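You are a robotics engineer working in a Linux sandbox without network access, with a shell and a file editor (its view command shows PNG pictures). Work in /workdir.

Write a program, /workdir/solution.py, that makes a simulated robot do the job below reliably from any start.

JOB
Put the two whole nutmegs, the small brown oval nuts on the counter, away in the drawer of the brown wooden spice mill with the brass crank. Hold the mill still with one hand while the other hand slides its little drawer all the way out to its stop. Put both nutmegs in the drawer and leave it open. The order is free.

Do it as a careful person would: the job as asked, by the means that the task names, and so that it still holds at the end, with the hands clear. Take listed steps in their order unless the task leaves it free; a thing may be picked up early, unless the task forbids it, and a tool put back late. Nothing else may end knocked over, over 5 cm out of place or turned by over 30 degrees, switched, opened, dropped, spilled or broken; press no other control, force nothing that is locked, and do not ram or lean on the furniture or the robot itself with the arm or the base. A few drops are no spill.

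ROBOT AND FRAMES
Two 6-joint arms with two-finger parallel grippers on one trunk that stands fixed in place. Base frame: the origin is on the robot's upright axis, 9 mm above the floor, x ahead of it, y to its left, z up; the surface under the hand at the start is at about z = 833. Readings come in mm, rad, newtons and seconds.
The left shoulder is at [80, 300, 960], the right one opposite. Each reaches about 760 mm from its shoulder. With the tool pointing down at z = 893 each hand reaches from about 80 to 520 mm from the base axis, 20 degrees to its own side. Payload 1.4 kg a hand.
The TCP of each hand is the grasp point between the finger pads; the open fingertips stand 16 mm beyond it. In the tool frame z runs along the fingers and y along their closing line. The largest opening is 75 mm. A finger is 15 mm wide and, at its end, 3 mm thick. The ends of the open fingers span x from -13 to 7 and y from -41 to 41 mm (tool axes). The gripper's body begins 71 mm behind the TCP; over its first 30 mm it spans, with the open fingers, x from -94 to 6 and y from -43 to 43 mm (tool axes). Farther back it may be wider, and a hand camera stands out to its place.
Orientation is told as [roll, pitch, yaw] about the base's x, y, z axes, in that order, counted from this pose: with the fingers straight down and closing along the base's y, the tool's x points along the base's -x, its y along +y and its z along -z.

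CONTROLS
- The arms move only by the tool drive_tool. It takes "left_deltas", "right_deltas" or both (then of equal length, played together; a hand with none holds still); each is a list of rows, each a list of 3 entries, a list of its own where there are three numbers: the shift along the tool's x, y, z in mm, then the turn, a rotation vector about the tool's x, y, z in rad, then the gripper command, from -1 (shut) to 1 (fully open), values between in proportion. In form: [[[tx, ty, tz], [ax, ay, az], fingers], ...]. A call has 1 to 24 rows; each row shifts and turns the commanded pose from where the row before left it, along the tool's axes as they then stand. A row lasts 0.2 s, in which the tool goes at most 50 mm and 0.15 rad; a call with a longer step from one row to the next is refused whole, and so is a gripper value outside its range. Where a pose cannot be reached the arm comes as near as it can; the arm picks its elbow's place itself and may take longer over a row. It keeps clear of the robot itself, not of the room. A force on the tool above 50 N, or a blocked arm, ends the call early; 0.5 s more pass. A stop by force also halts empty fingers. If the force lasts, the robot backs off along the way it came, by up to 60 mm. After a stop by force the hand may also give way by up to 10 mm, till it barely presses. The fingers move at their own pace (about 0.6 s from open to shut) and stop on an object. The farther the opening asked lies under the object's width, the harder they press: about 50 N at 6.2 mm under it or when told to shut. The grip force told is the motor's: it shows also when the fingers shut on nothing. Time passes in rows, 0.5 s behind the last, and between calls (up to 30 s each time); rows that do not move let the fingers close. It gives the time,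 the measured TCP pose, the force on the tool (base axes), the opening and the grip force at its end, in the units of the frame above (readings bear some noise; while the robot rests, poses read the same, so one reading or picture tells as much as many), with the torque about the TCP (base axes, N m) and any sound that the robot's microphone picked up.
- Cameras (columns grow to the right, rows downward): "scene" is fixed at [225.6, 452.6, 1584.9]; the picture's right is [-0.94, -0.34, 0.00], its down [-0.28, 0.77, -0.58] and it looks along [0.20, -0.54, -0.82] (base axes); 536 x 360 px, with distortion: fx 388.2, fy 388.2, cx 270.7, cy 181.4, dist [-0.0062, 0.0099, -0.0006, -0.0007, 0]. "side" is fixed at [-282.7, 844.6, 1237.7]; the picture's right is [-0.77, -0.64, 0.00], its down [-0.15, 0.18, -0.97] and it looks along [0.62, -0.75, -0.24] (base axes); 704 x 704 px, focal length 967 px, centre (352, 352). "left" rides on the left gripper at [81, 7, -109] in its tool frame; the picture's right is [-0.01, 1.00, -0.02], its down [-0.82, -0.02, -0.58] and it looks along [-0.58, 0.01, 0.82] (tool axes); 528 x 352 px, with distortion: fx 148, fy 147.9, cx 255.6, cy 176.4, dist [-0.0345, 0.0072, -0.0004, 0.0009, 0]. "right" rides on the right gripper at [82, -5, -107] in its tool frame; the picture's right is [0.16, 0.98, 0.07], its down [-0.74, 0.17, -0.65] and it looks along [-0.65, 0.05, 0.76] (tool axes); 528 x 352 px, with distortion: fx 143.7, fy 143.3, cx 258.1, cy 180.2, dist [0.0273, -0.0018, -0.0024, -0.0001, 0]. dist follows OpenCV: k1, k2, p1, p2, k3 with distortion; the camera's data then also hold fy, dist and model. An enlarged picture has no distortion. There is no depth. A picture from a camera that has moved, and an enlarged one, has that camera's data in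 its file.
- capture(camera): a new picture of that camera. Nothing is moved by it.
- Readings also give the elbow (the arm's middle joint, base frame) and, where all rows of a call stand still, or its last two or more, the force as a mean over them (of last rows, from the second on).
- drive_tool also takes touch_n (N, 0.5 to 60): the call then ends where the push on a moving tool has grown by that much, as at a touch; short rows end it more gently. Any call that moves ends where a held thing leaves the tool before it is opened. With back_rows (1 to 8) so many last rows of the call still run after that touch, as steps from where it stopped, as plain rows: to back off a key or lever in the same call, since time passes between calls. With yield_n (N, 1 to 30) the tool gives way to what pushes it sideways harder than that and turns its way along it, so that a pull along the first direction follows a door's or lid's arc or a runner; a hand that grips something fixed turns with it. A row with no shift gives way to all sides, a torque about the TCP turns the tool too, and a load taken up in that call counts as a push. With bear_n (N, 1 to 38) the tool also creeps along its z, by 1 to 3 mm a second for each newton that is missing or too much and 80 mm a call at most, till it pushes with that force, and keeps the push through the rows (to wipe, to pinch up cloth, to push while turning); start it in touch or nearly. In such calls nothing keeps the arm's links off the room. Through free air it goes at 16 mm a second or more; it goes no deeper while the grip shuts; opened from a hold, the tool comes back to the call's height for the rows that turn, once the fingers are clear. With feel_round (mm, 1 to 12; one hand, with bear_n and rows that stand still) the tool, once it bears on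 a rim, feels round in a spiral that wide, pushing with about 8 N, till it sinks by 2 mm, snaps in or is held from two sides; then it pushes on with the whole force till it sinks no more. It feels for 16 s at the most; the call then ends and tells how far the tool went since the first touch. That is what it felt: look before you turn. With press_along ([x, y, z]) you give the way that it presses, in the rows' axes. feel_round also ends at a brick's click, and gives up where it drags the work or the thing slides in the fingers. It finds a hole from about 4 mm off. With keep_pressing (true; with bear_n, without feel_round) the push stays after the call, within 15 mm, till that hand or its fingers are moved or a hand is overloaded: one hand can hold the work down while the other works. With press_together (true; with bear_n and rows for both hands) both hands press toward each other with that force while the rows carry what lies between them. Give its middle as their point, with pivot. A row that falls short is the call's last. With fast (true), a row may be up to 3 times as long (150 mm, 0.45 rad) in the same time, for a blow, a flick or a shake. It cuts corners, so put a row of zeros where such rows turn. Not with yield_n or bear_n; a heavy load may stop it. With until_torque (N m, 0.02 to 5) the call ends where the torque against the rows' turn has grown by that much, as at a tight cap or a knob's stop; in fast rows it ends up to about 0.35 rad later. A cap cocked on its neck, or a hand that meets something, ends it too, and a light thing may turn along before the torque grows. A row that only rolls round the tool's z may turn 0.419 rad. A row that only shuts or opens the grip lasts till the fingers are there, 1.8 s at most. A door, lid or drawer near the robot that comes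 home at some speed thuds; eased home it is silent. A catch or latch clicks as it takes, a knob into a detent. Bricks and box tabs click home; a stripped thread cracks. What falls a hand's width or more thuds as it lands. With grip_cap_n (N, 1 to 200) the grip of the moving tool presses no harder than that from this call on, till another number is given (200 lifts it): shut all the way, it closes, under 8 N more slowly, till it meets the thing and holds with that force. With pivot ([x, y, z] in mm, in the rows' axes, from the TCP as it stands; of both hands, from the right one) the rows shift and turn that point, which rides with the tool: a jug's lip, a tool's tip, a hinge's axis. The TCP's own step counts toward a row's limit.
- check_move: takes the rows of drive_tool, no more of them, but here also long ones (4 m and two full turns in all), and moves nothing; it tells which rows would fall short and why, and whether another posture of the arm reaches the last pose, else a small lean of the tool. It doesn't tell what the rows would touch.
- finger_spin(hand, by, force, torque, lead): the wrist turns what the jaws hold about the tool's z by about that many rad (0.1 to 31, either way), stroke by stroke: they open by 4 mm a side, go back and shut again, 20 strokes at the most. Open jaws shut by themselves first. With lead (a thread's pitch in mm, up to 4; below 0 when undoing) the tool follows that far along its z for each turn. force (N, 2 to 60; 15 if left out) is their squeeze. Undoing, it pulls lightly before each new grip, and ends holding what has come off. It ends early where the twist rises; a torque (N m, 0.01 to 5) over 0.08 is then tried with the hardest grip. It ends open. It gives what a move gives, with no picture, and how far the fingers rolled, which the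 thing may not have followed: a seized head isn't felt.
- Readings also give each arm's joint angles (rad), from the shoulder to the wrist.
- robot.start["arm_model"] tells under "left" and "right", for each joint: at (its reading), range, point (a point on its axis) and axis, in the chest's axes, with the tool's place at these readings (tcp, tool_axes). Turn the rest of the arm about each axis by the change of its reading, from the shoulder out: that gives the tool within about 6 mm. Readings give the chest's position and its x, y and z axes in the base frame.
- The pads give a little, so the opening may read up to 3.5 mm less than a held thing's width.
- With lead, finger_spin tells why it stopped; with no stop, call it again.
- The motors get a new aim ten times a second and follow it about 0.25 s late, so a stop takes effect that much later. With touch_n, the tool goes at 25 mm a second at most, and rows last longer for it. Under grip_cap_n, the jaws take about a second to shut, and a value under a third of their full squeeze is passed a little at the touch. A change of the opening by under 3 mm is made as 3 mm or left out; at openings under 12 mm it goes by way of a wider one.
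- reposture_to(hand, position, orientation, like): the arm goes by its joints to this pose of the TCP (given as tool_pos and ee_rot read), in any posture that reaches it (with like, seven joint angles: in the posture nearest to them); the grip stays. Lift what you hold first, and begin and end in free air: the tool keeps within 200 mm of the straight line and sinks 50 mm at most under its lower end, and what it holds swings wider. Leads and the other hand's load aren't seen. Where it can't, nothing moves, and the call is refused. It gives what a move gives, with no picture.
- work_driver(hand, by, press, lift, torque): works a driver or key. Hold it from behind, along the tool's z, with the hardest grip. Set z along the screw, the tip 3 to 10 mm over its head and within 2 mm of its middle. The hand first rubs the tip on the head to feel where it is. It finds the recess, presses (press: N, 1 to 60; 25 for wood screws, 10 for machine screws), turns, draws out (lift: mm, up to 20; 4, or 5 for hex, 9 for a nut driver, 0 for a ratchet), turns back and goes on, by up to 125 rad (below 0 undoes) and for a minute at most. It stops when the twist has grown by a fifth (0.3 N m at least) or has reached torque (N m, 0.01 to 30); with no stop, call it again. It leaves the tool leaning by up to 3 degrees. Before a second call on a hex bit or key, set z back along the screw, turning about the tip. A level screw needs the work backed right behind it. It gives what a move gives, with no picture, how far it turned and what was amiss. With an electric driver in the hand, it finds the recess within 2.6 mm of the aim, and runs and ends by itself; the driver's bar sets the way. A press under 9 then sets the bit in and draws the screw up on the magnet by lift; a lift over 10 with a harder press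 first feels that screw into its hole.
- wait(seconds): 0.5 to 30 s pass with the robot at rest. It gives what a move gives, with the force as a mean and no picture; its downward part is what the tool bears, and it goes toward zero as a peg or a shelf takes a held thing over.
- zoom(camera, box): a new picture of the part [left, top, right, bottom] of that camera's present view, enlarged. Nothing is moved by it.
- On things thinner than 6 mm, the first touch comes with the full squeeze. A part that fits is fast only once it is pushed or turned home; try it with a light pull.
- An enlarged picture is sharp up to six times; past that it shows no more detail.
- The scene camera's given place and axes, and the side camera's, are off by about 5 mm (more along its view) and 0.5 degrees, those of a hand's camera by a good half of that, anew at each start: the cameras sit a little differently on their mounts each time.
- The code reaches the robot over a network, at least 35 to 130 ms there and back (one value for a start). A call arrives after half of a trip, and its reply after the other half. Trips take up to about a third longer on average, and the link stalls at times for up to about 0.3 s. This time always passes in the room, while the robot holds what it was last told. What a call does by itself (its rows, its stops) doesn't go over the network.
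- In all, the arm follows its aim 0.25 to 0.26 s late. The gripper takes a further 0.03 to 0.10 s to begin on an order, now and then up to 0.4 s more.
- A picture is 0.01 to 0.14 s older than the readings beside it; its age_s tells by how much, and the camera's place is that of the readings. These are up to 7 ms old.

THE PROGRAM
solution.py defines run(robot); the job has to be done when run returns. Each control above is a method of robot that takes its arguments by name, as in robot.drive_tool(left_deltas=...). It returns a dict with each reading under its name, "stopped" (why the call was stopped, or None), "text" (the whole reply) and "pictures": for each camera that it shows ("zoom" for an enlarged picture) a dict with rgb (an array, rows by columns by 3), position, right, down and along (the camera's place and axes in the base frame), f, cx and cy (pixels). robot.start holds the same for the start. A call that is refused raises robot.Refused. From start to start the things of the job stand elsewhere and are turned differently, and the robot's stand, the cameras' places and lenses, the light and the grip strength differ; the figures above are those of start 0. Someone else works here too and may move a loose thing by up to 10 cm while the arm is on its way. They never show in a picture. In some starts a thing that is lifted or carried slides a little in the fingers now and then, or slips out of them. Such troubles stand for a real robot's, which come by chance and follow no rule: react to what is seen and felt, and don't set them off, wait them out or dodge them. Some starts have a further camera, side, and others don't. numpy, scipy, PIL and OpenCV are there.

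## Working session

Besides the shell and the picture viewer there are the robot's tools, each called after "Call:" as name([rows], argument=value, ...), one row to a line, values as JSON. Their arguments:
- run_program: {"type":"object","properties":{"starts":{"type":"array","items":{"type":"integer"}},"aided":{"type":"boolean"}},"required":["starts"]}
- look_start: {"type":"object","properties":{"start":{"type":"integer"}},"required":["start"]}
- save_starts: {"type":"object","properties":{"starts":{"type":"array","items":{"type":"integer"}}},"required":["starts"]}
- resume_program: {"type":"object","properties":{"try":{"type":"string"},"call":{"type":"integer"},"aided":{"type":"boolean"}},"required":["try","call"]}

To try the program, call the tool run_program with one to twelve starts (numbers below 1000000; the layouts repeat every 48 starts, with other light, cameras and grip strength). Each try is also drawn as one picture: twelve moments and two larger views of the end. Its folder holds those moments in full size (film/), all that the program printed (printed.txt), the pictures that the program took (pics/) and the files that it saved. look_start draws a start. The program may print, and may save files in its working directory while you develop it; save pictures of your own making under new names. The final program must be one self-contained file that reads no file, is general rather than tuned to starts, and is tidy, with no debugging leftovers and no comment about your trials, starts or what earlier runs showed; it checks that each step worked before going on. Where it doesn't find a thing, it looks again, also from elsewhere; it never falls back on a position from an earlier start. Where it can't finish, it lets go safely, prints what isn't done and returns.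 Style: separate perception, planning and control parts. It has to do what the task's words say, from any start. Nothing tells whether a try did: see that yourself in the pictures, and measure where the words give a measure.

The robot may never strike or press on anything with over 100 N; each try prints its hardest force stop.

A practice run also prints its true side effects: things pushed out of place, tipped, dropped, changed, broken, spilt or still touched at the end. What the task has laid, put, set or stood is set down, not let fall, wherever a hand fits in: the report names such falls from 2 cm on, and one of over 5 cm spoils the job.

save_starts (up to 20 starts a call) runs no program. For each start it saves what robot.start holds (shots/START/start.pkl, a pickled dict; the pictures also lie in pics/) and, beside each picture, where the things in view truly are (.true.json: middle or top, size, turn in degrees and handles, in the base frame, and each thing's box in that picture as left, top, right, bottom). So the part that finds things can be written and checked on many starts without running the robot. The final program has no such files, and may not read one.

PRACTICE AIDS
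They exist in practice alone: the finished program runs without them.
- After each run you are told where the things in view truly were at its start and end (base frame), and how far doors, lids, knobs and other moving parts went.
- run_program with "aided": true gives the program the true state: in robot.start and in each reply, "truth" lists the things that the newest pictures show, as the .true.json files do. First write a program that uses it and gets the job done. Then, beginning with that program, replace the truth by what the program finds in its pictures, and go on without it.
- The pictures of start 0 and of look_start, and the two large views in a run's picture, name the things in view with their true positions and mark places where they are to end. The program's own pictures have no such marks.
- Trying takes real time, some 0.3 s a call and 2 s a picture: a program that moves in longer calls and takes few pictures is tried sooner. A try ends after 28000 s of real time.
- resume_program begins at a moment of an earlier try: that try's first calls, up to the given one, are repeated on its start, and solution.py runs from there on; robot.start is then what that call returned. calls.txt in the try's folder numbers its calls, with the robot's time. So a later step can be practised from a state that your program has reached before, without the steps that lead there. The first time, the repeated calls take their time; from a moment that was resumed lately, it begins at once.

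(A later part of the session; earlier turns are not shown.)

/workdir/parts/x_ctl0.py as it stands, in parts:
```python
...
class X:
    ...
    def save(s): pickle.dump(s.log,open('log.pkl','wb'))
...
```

```bash
cd /workdir && cat parts/p9b_job.py
```

```text
MILL_WEIGHT = 9.0
HOLDING_DOWN = 10.0
FOOTING = 3.0
HARDEST_PULL = 36.0
NEARLY_OUT = TRAVEL - 7.0
NUTMEGS = 2
TRIES = 9
THOROUGH = 600


class Job:
    """Does the next thing that is missing, checks it, and after a setback lets go, looks again and goes on."""

    def __init__(self, robot):
        self.rig = Rig(robot)
        self.world, self.planner = self.rig.world, self.rig.planner
        self.look = Lookout(self.rig)
        self.home = self.aim = self.grip = None
        self.exits, self.trail = {}, []
        self.mill_hand = self.nutmeg_hand = None
        self.slide, self.stop, self.answered = 0.0, TRAVEL, 0.0
        self.drags, self.stowed = [], []
        self.openings, self.inspected = 0, False

    # Reaching for things and leaving them

    def approach(self, hand, grasp, locate, look):
        """Bring a hand close to a grasp on a thing, looking at it again and again, and return the grasp's pose."""
        self.aim, self.inspected = locate() @ grasp.poses, False
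        self.rig.travel(hand, self.planner.solve(hand, locate() @ grasp.before()), hand == self.nutmeg_hand)
        for share in (1.0, 0.5, 0.0):
            if not look(hand) and share > 0:
                raise Failure(f"the {hand} hand does not see what it reaches for")
            if gap(locate() @ grasp.poses, self.aim)[0] > 25:
                raise Failure(f"what the {hand} hand reaches for is no longer where it was")
            self.exits[hand] = locate() @ grasp.before()
            if share > 0 and self.rig.move(hand, locate() @ grasp.before(share), within=1.0 + 3 * share ** 2) > 15:
                raise Failure(f"the {hand} hand was held up on its approach")
        return locate() @ grasp.poses

    def arrive(self, hand, pose):
        miss = self.rig.move(hand, pose, 7.0, tries=2)
        if miss > 6:
            raise Failure(f"the {hand} hand stays {miss:.0f} mm short of its aim")

    def let_go(self, hand, opening):
        """Open a hand without pushing, and back it off the way it came."""
        for stages in range(int(self.answered / 4) + 1, 0, -1):
            self.rig.relax(hand, 1 / stages)
            if self.answered:
                self.answer_pull(hand)
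        self.rig.fingers(hand, opening)
        self.back_off(hand)
        self.answer_pull(hand)

    def back_off(self, hand):
        if hand in self.exits:
            self.rig.move(hand, self.exits.pop(hand), within=6.0, tries=1)

    # The mill

    def mill_grips(self):
        """The grips on the mill to choose from: the one that a hand has, or all that each hand can take."""
        if self.mill_hand:
            pose = inverse(self.world.mill().pose) @ self.world.tool(self.mill_hand)
            return {self.mill_hand: replace(self.grip, poses=pose, merit=np.zeros(()))[None]}
        return self.planner.grips()

    def holds_mill(self):
        return 2 < self.world.width[self.mill_hand] < 12

    def take_mill(self, haul):
        """Grip the mill by its hopper, unless it is held already, and carry it as planned."""
        hand = haul.hand
        if not self.mill_hand:
            self.rig.opening[hand] = haul.grip.width
            self.arrive(hand, self.approach(hand, haul.grip, lambda: self.world.mill().pose, self.look.mill))
            self.home = place_of(self.world.mill().pose) if self.home is None else self.home
            self.mill_hand, self.grip = hand, haul.grip
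            self.rig.fingers(hand, 0.0, grip_cap_n=200)
            self.world.jolted(2.5)
            if not self.holds_mill():
                raise Failure("the hopper's wall is not between the fingers")
            self.look.mill(hand)
        if len(haul.places) > 1:
            self.carry_mill(haul.places)

    def place_mill(self, pose, within):
        """Move the carried mill straight to a pose."""
        hand = self.mill_hand
        miss = self.rig.move(hand, pose @ inverse(self.world.mill().pose) @ self.world.tool(hand), 6.0, within)
        if not self.holds_mill():
            raise Failure("the mill slipped out of the fingers")
        return miss

    def lift_mill(self, lift):
        hand, mill = self.mill_hand, self.world.mill()
        if not self.world.carrier:
            if self.rig.load[hand].any():
                self.rig.relax(hand)
            self.world.lifted(hand)
            self.trail = []
            self.rig.push(hand, MILL_WEIGHT * mill.scale ** 3 * UP, mill.world([0, 0, 60]))
        for _ in range(2):
            self.place_mill(self.planner.pose_at(place_of(mill.pose), lift), 5.0)
            self.world.jolted(3.5)
            self.look.mill(hand, *self.look.fixed)

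    def carry_mill(self, places):
        """Lift the mill, take it through these places, and set it down if the counter is under the last."""
        hand, line = self.mill_hand, fill_in(places, PLACE_LEVERS, 5.0)
        lift = LIFT if self.planner.borne(line).all() else HIGH_LIFT
        self.lift_mill(lift)
        for stretch in np.array_split(line, len(line) // 14 + 1):
            poses = self.planner.pose_at(stretch, lift)
            self.trail += list(stretch)
            self.rig.trace(hand, poses @ inverse(self.world.mill().pose) @ self.world.tool(hand), 10.0)
            if self.place_mill(poses[-1], 6.0) > 30:
                raise Failure("the mill was held up on its way")
        self.look.mill(hand, *self.look.fixed)
        if self.planner.borne(places[-1]):
            self.set_mill_down(places[-1])

    def set_mill_down(self, place):
        for lift in (10.0, 0.0):
            self.place_mill(self.planner.pose_at(place, lift), 3.0)
        for share in (0.5, 1.0, 1.0):
            self.rig.relax(self.mill_hand, share)
        self.world.landed(5.0)
        self.look.mill(self.mill_hand, *self.look.fixed)

    def release_mill(self):
        hand, self.mill_hand = self.mill_hand, None
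        self.exits[hand] = shifted(self.world.tool(hand), self.world.mill().pose[:3, :3] @ self.grip.backs)
        self.let_go(hand, self.grip.width)
        self.world.jolted(3.0)
        self.look.mill(hand)
        self.look.rest(hand)

    def park_mill(self, nutmegs=()):
        """Bring the mill to where these nutmegs can be put in, or home if there are none, and let go of it."""
        home = place_of(self.world.mill().pose) if self.home is None else self.home
        haul = self.planner.parking(self.mill_grips(), home, nutmegs)
        if haul is None:
            if not self.world.carrier:
                raise Failure("no way was found to set the mill down where it is wanted")
            way = np.array([place_of(self.world.mill().pose)] * 2 + self.trail[::-1])
            way[:, 2] = np.unwrap(way[:, 2])
            haul = Haul(self.mill_hand, self.grip, list(way))
        self.take_mill(haul)
        self.release_mill()

    def leave_mill(self):
        """Let go of the mill; if it was carried off, set it down where it is needed next."""
        if self.world.carrier or not self.mill_at_home():
            self.park_mill(self.planner.nutmegs if self.drawer_open() else ())
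        else:
            self.release_mill()

    def mill_at_home(self):
        away = offset(place_of(self.world.mill().pose), self.home) if self.home is not None else np.zeros(3)
        return norm(away[:2]) < 40 and abs(away[2]) < np.radians(22)

    # The drawer

    def drawer_pose(self):
        mill = self.world.mill()
        return mill.pose @ frame(position=[mill.slide * mill.scale, 0, 0])

    def drawer_open(self):
        """Whether the drawer is at its stop; between the two nutmegs a little less will do."""
        return self.slide > self.stop - (5.0 if len(self.stowed) == 1 else 1.8)

    def answer_pull(self, hand):
        """Let the holding hand push against the pull of this one, so that the mill stays where it is."""
        outward = self.world.mill().pose[:3, 0]
        borne = 0.0 if self.world.carrier else FOOTING
        pull = max(self.rig.force(hand) @ outward - borne, 0.0) if hand in self.exits else 0.0
        if abs(pull - self.answered) > 1.2 or pull == 0 < self.answered:
            self.rig.push(other(hand), (self.answered - pull) * outward, self.world.mill().world(KNOB))
            self.answered = pull

    def pull_to_stop(self, hand, back):
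        """Pull the held knob till it bears clearly more than it took to slide, or the arm gets no further.

        The less the drawer is seen to be out, the harder the pull may become."""
        world, rig = self.world, self.rig
        posture = world.mill().pose[:3, :3].T @ world.tool(hand)[:3, :3]
        gained, progress = 0.0, []
        for _ in range(24):
            mill, before = world.mill(), world.tool(hand) - world.tool(other(hand))
            axes, give = mill.pose[:3, :3], rig.give(hand, mill.pose[:3, 0])
            if not 14 < world.width[hand] / mill.scale < 25:
                raise Failure("the drawer's knob is not between the fingers")
            wanted = max(0.9 * (TRAVEL - mill.slide) * mill.scale, 1.2 * give)
            step = np.clip(min(wanted, 3.5 * give + 2 * gained), 5.0, 28.0)
            rig.glide(hand, frame(axes @ posture, world.tool(hand)[:3, 3] + step * axes[:, 0]), 6.0)
            pull = rig.force(hand) @ axes[:, 0]
            askew = rig.force(hand) - pull * axes[:, 0]
            if norm(askew) > 3.5:
                rig.push(hand, -0.6 * askew, world.tool(hand)[:3, 3])
            self.answer_pull(hand)
            self.exits[hand] = shifted(world.tool(hand), axes @ back)
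            gained = (world.tool(hand) - world.tool(other(hand)) - before)[:3, 3] @ axes[:, 0]
            world.reset("works", [min(mill.slide + gained / mill.scale, TRAVEL), mill.crank], [2.0, 0.06])
            world.jolted(1.0 + step / 14)
            self.look.drawer(hand, *self.look.fixed)
            short = max(TRAVEL - 2.5 - world.mill().slide, 0.0)
            progress.append(world.mill().slide + pull)
            stalled = len(progress) > 3 and progress[-1] < progress[-4] + 1.0
            if gained > 8 and short > 0:
                self.drags.append(pull)
            elif stalled or pull > min(1.2 * np.median(self.drags or [3.0]) + 2.0 + short, HARDEST_PULL):
                return

    def pull_drawer(self, hand):
        """Hold the mill down, take the knob with this hand, pull the drawer out and let go of it."""
        world, rig = self.world, self.rig
        pulls = self.planner.pull(hand, world.mill(), world.balls(other(hand)), THOROUGH)
        if not len(pulls):
            raise Failure("the drawer's knob cannot be reached")
        if not world.carrier and not rig.load[self.mill_hand].any():
            rig.push(self.mill_hand, -HOLDING_DOWN * UP, world.tool(self.mill_hand)[:3, 3])
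            world.jolted(2.0)
        rig.opening[hand] = pulls.width
        self.arrive(hand, self.approach(hand, pulls[0], self.drawer_pose, self.look.mill))
        rig.fingers(hand, 0.0, grip_cap_n=200)
        self.pull_to_stop(hand, pulls.backs[0])
        self.let_go(hand, pulls.width)
        world.jolted(2.0)
        self.look.mill(hand)
        self.look.rest(hand)
        self.slide = self.look.drawer()
        self.stop = max(self.slide, NEARLY_OUT + 3.5)

    def open_drawer(self):
        self.openings += 1
        haul, only_turns = self.planner.opening(self.mill_grips(), self.openings % 2 and not self.mill_hand)
        errand = self.planner.clearing() if len(haul.places) == 1 and not self.mill_hand else None
        if errand:
            self.move_nutmeg(*errand)
            return
        self.take_mill(haul)
        if only_turns:
            self.release_mill()
            return
        puller = other(haul.hand)
        if not len(self.planner.pull(puller, self.world.mill(), self.world.balls(haul.hand), THOROUGH)):
            self.take_mill(self.planner.opening(self.mill_grips(), False)[0])
        self.pull_drawer(puller)
        if not self.drawer_open():
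            raise Failure("the drawer is not out to its stop")

    # The nutmegs

    def nutmeg_pose(self):
        return frame(position=self.world.nutmeg())

    def holds_nutmeg(self, hand):
        return 11 < self.world.width[hand] / self.world.mill().scale < 26

    def pick_nutmeg(self, hand, nutmeg):
        """Come down round a nutmeg till the fingertips feel the counter, centre them on it, and lift it."""
        world, rig = self.world, self.rig
        self.look.aim_at(nutmeg)
        grasps = self.planner.pick(hand, world.nutmeg(), count=THOROUGH)
        if not len(grasps):
            raise Failure("the nutmeg cannot be reached")
        rig.opening[hand] = grasps.width
        if rig.touch_down(hand, self.approach(hand, grasps[0], self.nutmeg_pose, self.look.nutmeg)):
            rig.relax(hand, 0.6)
            world.feel_counter(hand)
        self.look.nutmeg(hand)
        miss = (self.nutmeg_pose() @ grasps.poses[0] - world.tool(hand))[:3, 3]
        target = shifted(world.tool(hand), [*miss[:2], max(miss[2], 0.0)])
        if gap(world.tool(hand), target)[0] > 3:
            rig.relax(hand)
            rig.move(hand, shifted(target, 5 * UP), within=2.0)
            rig.move(hand, shifted(target, -UP), within=2.0, tries=1)
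        lower_finger_rise = (grasps.width / 2 - NUTMEG * world.mill().scale) * abs(target[2, 1])
        if lower_finger_rise > 1.5:
            rig.glide(hand, shifted(world.tool(hand), -(lower_finger_rise + 2) * UP), 6.0)
        rig.fingers(hand, 0.0, grip_cap_n=20)
        self.back_off(hand)
        if not self.holds_nutmeg(hand):
            raise Failure("the nutmeg is not between the fingers")
        self.nutmeg_hand = hand
        self.planner.nutmegs.pop()

    def roll_nutmeg(self, nutmeg, hand, touch):
        """Lay a finger lightly on a nutmeg that lies too far off to be gripped, and draw it nearer."""
        world, rig = self.world, self.rig
        self.look.aim_at(nutmeg)
        rig.opening[hand] = touch.width
        rig.touch_down(hand, self.approach(hand, touch, self.nutmeg_pose, self.look.nutmeg))
        along = unit(world.tool(hand)[:3, 2] * [1, 1, 0])
        overlap = (apply(world.tool(hand), FINGERTIP * UP) - world.nutmeg()) @ along
        rig.glide(hand, shifted(world.tool(hand), -2 * overlap * along - 3 * UP), 5.0)
        self.exits[hand] = shifted(world.tool(hand), 40 * UP)
        self.let_go(hand, touch.width)
        self.look.rest(hand)
        self.look.survey(NUTMEGS - len(self.stowed))

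    def bring_nutmeg(self, grasps, locate, look):
        """Lower the held nutmeg, without force, to the best of these grasps."""
        hand = self.nutmeg_hand

        def still_held():
            if not self.holds_nutmeg(hand):
                raise Failure("the nutmeg slipped out of the fingers")
            return True

        if not len(grasps):
            raise Failure("there is no way to set the nutmeg down")
        pose = self.approach(hand, grasps[0], locate, lambda _: still_held() and look(hand))
        self.rig.glide(hand, pose, 6.0)
        still_held()

    def release_nutmeg(self):
        hand, self.nutmeg_hand = self.nutmeg_hand, None
        self.let_go(hand, max(self.world.width[hand], 19 * self.world.mill().scale) + 9)

    def lay_nutmeg(self, spot=None):
        """Lay the held nutmeg on a spot of the counter, or on a free one near by."""
        hand = self.nutmeg_hand
        if spot is None:
            below = np.append(self.world.tool(hand)[:2, 3], self.world.nutmeg()[2])
            spot = self.planner.handover(below, [hand])[1]
        self.bring_nutmeg(self.planner.pick(hand, spot), lambda: frame(position=spot + 3 * UP), lambda _: True)
        if not self.rig.touch_down(hand, self.world.tool(hand)):
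            raise Failure("no counter is felt under the nutmeg")
        self.planner.nutmegs.append(np.append(apply(self.world.tool(hand), IN_HAND)[:2], spot[2]))
        self.release_nutmeg()
        self.look.rest(hand)

    def put_nutmeg_in(self):
        hand = self.nutmeg_hand
        drops = self.planner.drop(hand, self.world.mill(), self.stowed, THOROUGH)
        self.bring_nutmeg(drops, lambda: self.world.mill().pose, self.look.mill)
        mill, place = self.world.mill(), apply(self.world.tool(hand), IN_HAND)
        out, aside, height = mill.local(place)
        if not (58 < out < mill.slide + 38 and abs(aside) < 26 and height < 60):
            raise Failure("the nutmeg is not over the drawer")
        self.stowed.append(mill.scale * mill.local(place))
        self.release_nutmeg()
        self.look.rest(hand)
        self.slide = self.look.drawer()

    def move_nutmeg(self, nutmeg, hand, spot):
        """Take a nutmeg to a spot on the counter, or to the drawer if there is none."""
        self.pick_nutmeg(hand, nutmeg)
        if spot is None:
            self.put_nutmeg_in()
        else:
            self.lay_nutmeg(spot)

    def free_hand(self):
        """Put the held nutmeg into the drawer if that can be done, else back on the counter."""
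        if self.drawer_open() and len(self.planner.drop(self.nutmeg_hand, self.world.mill())):
            self.put_nutmeg_in()
        else:
            self.lay_nutmeg()

    def stow_nutmeg(self):
        """Put a nutmeg into the drawer, or bring it and the drawer within one hand's reach."""
        if not self.planner.nutmegs:
            raise Failure("no further nutmeg is to be seen")
        errand = self.planner.errand()
        if errand is None and self.planner.free_picks(self.planner.nutmegs):
            self.park_mill(self.planner.nutmegs)
            errand = self.planner.errand()
        rolling = None if errand else self.planner.rolling()
        if errand:
            self.move_nutmeg(*errand)
        elif rolling:
            self.roll_nutmeg(*rolling)
        else:
            self.planner.caution = max(self.planner.caution - 3.0, -7.0)
            raise Failure("no hand can take a nutmeg to the drawer")

    # The whole

    def explore(self):
        self.look.find_mill()
        self.look.survey(NUTMEGS)
        self.slide = self.look.drawer()
        self.planner.prepare()

    def inspect(self):
        """With the hands drawn in, see that the drawer is still out and that no nutmeg has landed beside it."""
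        self.look.rest(*HANDS)
        self.look.refind_mill()
        self.slide = self.look.drawer()
        self.planner.nutmegs = self.look.strays()[:len(self.stowed)]
        del self.stowed[len(self.stowed) - len(self.planner.nutmegs):]
        self.inspected = True

    def job_steps(self):
        """The aims in their order: whether each is reached, the step towards it, and what is wrong till then."""
        return [(self.planner.rims is not None, self.explore, "the mill and the nutmegs were not found"),
                (not self.nutmeg_hand, self.free_hand, "a nutmeg is still in a hand"),
                (self.drawer_open(), self.open_drawer, "the drawer is not out to its stop"),
                (not self.mill_hand, self.leave_mill, "the mill is still in a hand"),
                (len(self.stowed) == NUTMEGS, self.stow_nutmeg, f"only {len(self.stowed)} of the nutmegs went in"),
                (self.mill_at_home(), self.park_mill, "the mill is not back in its place"),
                (self.inspected, self.inspect, "the result was not checked")]

    def closing_steps(self):
        """The aims of leaving all things safe, whether or not the job is done."""
        return [(not self.nutmeg_hand, self.lay_nutmeg, ""), (not self.mill_hand, self.leave_mill, ""),
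                (self.mill_at_home(), self.park_mill, "")]

    def recover(self, keep_mill):
        """After a setback: see what the hands still hold, draw the free ones in, and look at everything again."""
        world = self.world
        self.rig.settle()
        self.planner.failed += [] if self.aim is None else [self.aim]
        self.aim = None
        if self.nutmeg_hand and not self.holds_nutmeg(self.nutmeg_hand):
            self.nutmeg_hand = None
        if world.carrier and not self.holds_mill():
            world.landed(20.0)
        for hand in set(self.exits) - {self.mill_hand}:
            opening = max(world.width[hand] + 10, self.rig.opening[hand])
            self.let_go(hand, 0.0 if hand == self.nutmeg_hand else min(opening, FULL_OPENING))
        found = self.look.refind_mill()
        self.look.rest(*(hand for hand in HANDS if hand not in (self.mill_hand, self.nutmeg_hand)))
        if self.mill_hand and not world.carrier and not (keep_mill and self.holds_mill()):
            self.release_mill()
        if not found and not self.look.refind_mill() and not self.mill_hand:
            self.look.rest(*HANDS)
            raise Failure("the spice mill is not to be seen")
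        self.slide = self.look.drawer()
        if not self.mill_hand and not self.nutmeg_hand:
            self.look.survey(NUTMEGS - len(self.stowed))

    def pursue(self, steps):
        """Take the first step whose aim is not reached, till there is none or one has gone wrong too often."""
        setbacks, unsettled = Counter(), False
        for _ in range(60):
            step = next((step for reached, step, _ in steps() if not reached), None)
            try:
                if unsettled:
                    self.recover(setbacks[step] % 2 == 1)
                    unsettled = False
                elif step is None or setbacks[step] >= TRIES:
                    return
                else:
                    step()
            except Failure as failure:
                print(f"Setback: {failure}.")
                setbacks[step] += 1
                unsettled = self.planner.rims is not None and setbacks[step] <= TRIES + 1


def run(robot):
    job = Job(robot)
    job.pursue(job.job_steps)
    job.pursue(job.closing_steps)
    for reached, _, complaint in job.job_steps():
        if not reached:
            print(f"Not done: {complaint}.")
```

```bash
cd /workdir && cat parts/p8_rig.py
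```

```text
# ----------------------------------------------------------------------------------------------
# Control
# ----------------------------------------------------------------------------------------------

STIFFNESS = np.array([80e3, 80e3, 80e3, 10e3, 10e3, 10e3])
FRICTION = np.array([0.004, 0.0115, 0.008, 0.007, 0.007, 0.005])


class Rig:
    """Drives the soft arms to true poses and takes pictures, keeping the world's estimate up to date."""

    def __init__(self, robot):
        self.robot = robot
        self.state = robot.start
        chest = np.array(self.state["chest position"])
        self.arms = {hand: Arm(self.state["arm_model"][hand], chest) for hand in HANDS}
        cameras = {hand: inverse(self.reading(hand)) @ View(hand, self.state["pictures"][hand]).told for hand in HANDS}
        self.world = World({hand: Body(self.arms[hand], cameras[hand]) for hand in HANDS})
        self.planner = Planner(self.world)
        self.take(self.state)
        self.command = dict(self.world.angles)
        self.opening = dict.fromkeys(HANDS, FULL_OPENING)
        self.load = dict.fromkeys(HANDS, np.zeros(6))
        self.adrift = set(HANDS)

    def reading(self, hand):
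        """The tool's pose as the motors tell it."""
        axes = Rotation.from_euler("xyz", self.state[hand + "_ee_rot"]).as_matrix() * [-1, 1, -1]
        return frame(axes, self.state[hand + "_tool_pos"])

    def call(self, control, **arguments):
        try:
            return getattr(self.robot, control)(**arguments)
        except self.robot.Refused as refusal:
            raise Failure(f"{control} was refused ({refusal})") from refusal

    def take(self, state):
        self.state = state
        for hand in HANDS:
            self.world.moved(hand, self.arms[hand].solve(self.reading(hand)), state[hand + "_width"])

    def motor_angles(self, hand, poses):
        """What the motors read when the tool truly has these poses."""
        return self.arms[hand].solve(poses @ inverse(nudge(self.world[hand, "play"]))) - self.world[hand, "joints"]

    def brace(self, hand, angles):
        """By how much the command has to lead these angles for the hand to exert its force and torque (tool axes)."""
        return self.arms[hand].rates(angles) @ self.load[hand] / STIFFNESS

    def give(self, hand, direction):
        """By how many mm a newton along a direction moves the tool."""
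        levers = self.arms[hand].rates(self.world.angles[hand])[:, :3] @ (direction @ self.world.tool(hand)[:3, :3])
        return np.sum(levers ** 2 / STIFFNESS)

    def force(self, hand):
        """The force that the tool exerts, going by how far the joints trail their command."""
        angles, doubt = self.world.angles[hand], FRICTION * STIFFNESS + 200
        levers, torques = self.arms[hand].rates(angles)[:, :3], STIFFNESS * (self.command[hand] - angles)
        return self.world.tool(hand)[:3, :3] @ np.linalg.lstsq(levers / doubt[:, None], torques / doubt, rcond=None)[0]

    def play(self, hand, commands, **options):
        """Command these joint angles, one set a row, as far as the arm can follow."""
        fingers = float(np.clip(2 * self.opening[hand] / FULL_OPENING - 1, -1, 1))
        for first in range(0, len(commands), 24):
            angles = np.array([self.command[hand], *commands[first:first + 24]])
            poses = self.arms[hand].pose(angles)
            rows = [[step[:3, 3].tolist(), turn_vector(step[:3, :3]).tolist(), fingers]
                    for step in inverse(poses[:-1]) @ poses[1:]]
            self.take(self.call("drive_tool", **{hand + "_deltas": rows}, **options))
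            self.command[hand] = angles[-1]
            if self.state["stopped"]:
                self.command, self.adrift = dict(self.world.angles), set(HANDS)
                raise Failure(self.state["stopped"])
            if "out of reach" in self.state["text"]:
                self.command[hand] = self.world.angles[hand]
                self.adrift.add(hand)
                return

    def anchor(self, hand):
        """Command the present pose anew: a move that was cut short leaves the commanded pose only roughly known."""
        self.adrift.discard(hand)
        self.load[hand] = self.load[hand] * (self.world.width[hand] > 1)
        angles = self.world.angles[hand] + self.brace(hand, self.world.angles[hand])
        pose = self.arms[hand].pose(angles)
        orientation = Rotation.from_matrix(pose[:3, :3] * [-1, 1, -1]).as_euler("xyz")
        self.take(self.call("reposture_to", hand=hand, position=pose[:3, 3].tolist(), orientation=orientation.tolist(),
                            like=self.state[hand + "_joint angles"]))
        self.command[hand] = angles

    def settle(self):
        """Let the arms come to rest, and take command of those that were stopped."""
        self.take(self.call("wait", seconds=1.0))
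        for hand in sorted(self.adrift):
            self.anchor(hand)

    def sweep(self, hand, commands, pace):
        """Run through closely spaced joint angles at up to pace mm a row, easing in and out."""
        arm = self.arms[hand]
        commands = np.clip(commands, arm.low + [0.02, 0.02, 0.2, 0.02, 0.02, 0.02], arm.high - 0.02)
        commands = np.vstack([self.command[hand], commands])
        poses = arm.pose(commands)
        steps = inverse(poses[:-1]) @ poses[1:]
        swiftest = min(pace / 200, 0.13)
        cost = np.max([norm(steps[:, :3, 3]) / pace, norm(turn_vector(steps[:, :3, :3])) / swiftest,
                       np.abs(np.diff(commands, axis=0)).max(1) / (1.5 * swiftest)], 0)
        done = np.concatenate([[0], np.cumsum(cost + 1e-6)])
        count = int(np.ceil(done[-1])) + (2 if done[-1] > 1.5 else 0)
        speed = np.minimum(np.minimum(np.arange(count) + 1, count - np.arange(count)), 3)
        places = np.cumsum(speed) / speed.sum() * done[-1]
        self.play(hand, np.stack([np.interp(places, done, joint) for joint in commands.T], -1))

    def follow(self, hand, path, pace=35.0):
        """Run along true joint angles through free air."""
        line = fill_in(path, JOINT_LEVERS, 5.0)[1:]
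        lead = np.linspace(1, 0, len(line) + 1)[1:, None] * (self.command[hand] - self.world.angles[hand])
        self.sweep(hand, line - self.world[hand, "joints"] + lead, pace)

    def draw_back(self, hand):
        """Bring an outstretched hand level towards the trunk, out from under whatever may be above it."""
        tool, base = self.world.tool(hand), self.arms[hand].base
        if norm((tool[:3, 3] - base)[:2]) > 220:
            self.glide(hand, shifted(tool, 60 * unit((base * [1, 0.5, 0] - tool[:3, 3]) * [1, 1, 0])), 25.0)

    def travel(self, hand, goal, laden=False):
        """Take an arm round all that is in the way to true joint angles."""
        width = max(self.opening[hand], self.world.width[hand])
        if hand in self.adrift:
            self.anchor(hand)
        if norm((goal - self.world.joints(hand)) * JOINT_LEVERS) > 25:
            self.follow(hand, self.planner.way_to(hand, goal, width, laden), 20.0 if laden else 35.0)
            if np.abs(goal - self.world.joints(hand)).max() > 0.06:
                self.adrift.add(hand)
                raise Failure(f"the {hand} arm was held up on its way")

    def trace(self, hand, poses, pace):
        """Run through closely spaced true poses, with the command leading by what load and friction take."""
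        now, angles = self.world.angles[hand], self.motor_angles(hand, poses)
        lead = self.command[hand] - now - self.brace(hand, now)
        rubbing = FRICTION * np.sign(angles - now) - np.clip(lead, -1.2 * FRICTION, 1.2 * FRICTION)
        lead = lead + 0.85 * rubbing * (1 - np.exp(-np.abs(angles - now) / 0.003))
        self.sweep(hand, angles + self.brace(hand, angles) + lead, pace)

    def glide(self, hand, target, pace=10.0):
        self.trace(hand, between(self.world.tool(hand), target, np.linspace(0, 1, 9)[1:]), pace)

    def move(self, hand, target, pace=10.0, within=1.2, tries=3):
        """Go straight to a true pose, work off what the soft joints leave, and tell how far off the tool ends."""
        self.glide(hand, target, pace)
        for _ in range(tries):
            distance, angle = gap(self.world.tool(hand), target)
            if (distance < within and angle < 0.03) or distance > 20:
                break
            self.glide(hand, between(self.world.tool(hand), target, 0.8), pace)
        return gap(self.world.tool(hand), target)[0]

    def touch_down(self, hand, target):
        """Go to a pose and on below it until the hand comes no lower. False if it meets nothing."""
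        for depth in np.arange(2.0, 23, 4):
            height = self.world.tool(hand)[2, 3]
            self.glide(hand, shifted(target, -depth * UP), 6.0)
            if self.world.tool(hand)[2, 3] > max(height - 1.3, target[2, 3] - depth + 4):
                return True
        return False

    def push(self, hand, force, point):
        """Let the hand exert a further force (N) at a point of what it holds."""
        before, tool = self.brace(hand, self.world.angles[hand]), self.world.tool(hand)
        self.load[hand] = self.load[hand] + ([force, np.cross(point - tool[:3, 3], force)] @ tool[:3, :3]).ravel()
        change = self.brace(hand, self.world.angles[hand]) - before
        self.sweep(hand, self.command[hand] + np.linspace(0, 1, 9)[1:, None] * change, 6.0)

    def relax(self, hand, share=1.0):
        """Bring the command back to where the hand is, so that it stops pushing."""
        self.load[hand] = np.zeros(6)
        change = self.world.angles[hand] - self.command[hand]
        self.sweep(hand, self.command[hand] + np.linspace(0, share, 5)[1:, None] * change, 5.0)

    def fingers(self, hand, opening, **options):
        self.opening[hand] = opening
        self.play(hand, [self.command[hand]] * 3, **options)

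    def view(self, camera, box=None):
        """A new picture, enlarged if a box is given."""
        if box is None:
            picture = self.call("capture", camera=camera)["pictures"][camera]
        else:
            picture = self.call("zoom", camera=camera, box=[int(edge) for edge in box])["pictures"]["zoom"]
        return self.world.masked(View(camera, picture))
```

```bash
cd /workdir && ls runs/027_start100031/film && python - <<'E'
import glob
from PIL import Image, ImageDraw
ds=[d for d in sorted(glob.glob('runs/027_*')) if not d.endswith(('900037','300028'))]
M=Image.new('RGB',(3*520,3*325))
for i,d in enumerate(ds):
    f=sorted(glob.glob(d+'/film/*'))
    im=Image.open(d+'/film.png').convert('RGB').crop((0,600,640,1000)).resize((520,325))
    ImageDraw.Draw(im).text((22,4),d[-6:],fill='white')
    M.paste(im,(i%3*520,i//3*325))
M.save('/tmp/ends027.png')
E
grep -n "wait\|reposture" runs/027_start900037/calls.txt
```

```text
00_0s.png
01_12s.png
02_39s.png
03_75s.png
04_99s.png
05_128s.png
06_153s.png
07_193s.png
08_238s.png
09_296s.png
10_372s.png
11_447s.png
17:17 14.9 s reposture_to
22:22 24.7 s reposture_to
265:265 396.8 s wait
266:266 397.6 s reposture_to
```

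View /tmp/ends027.png

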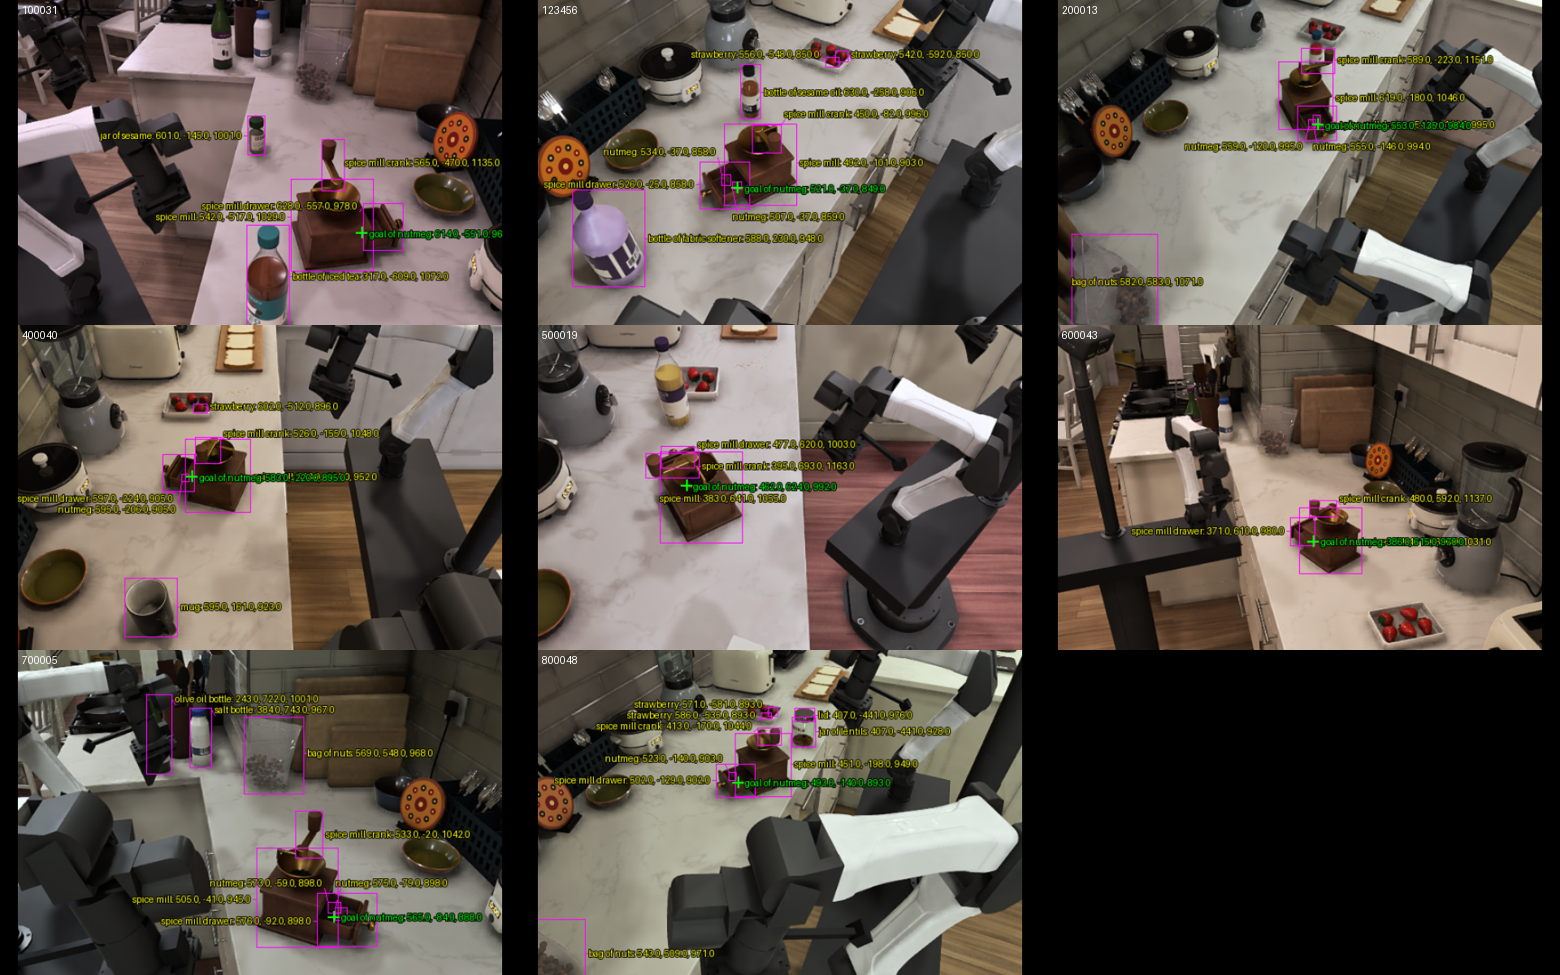

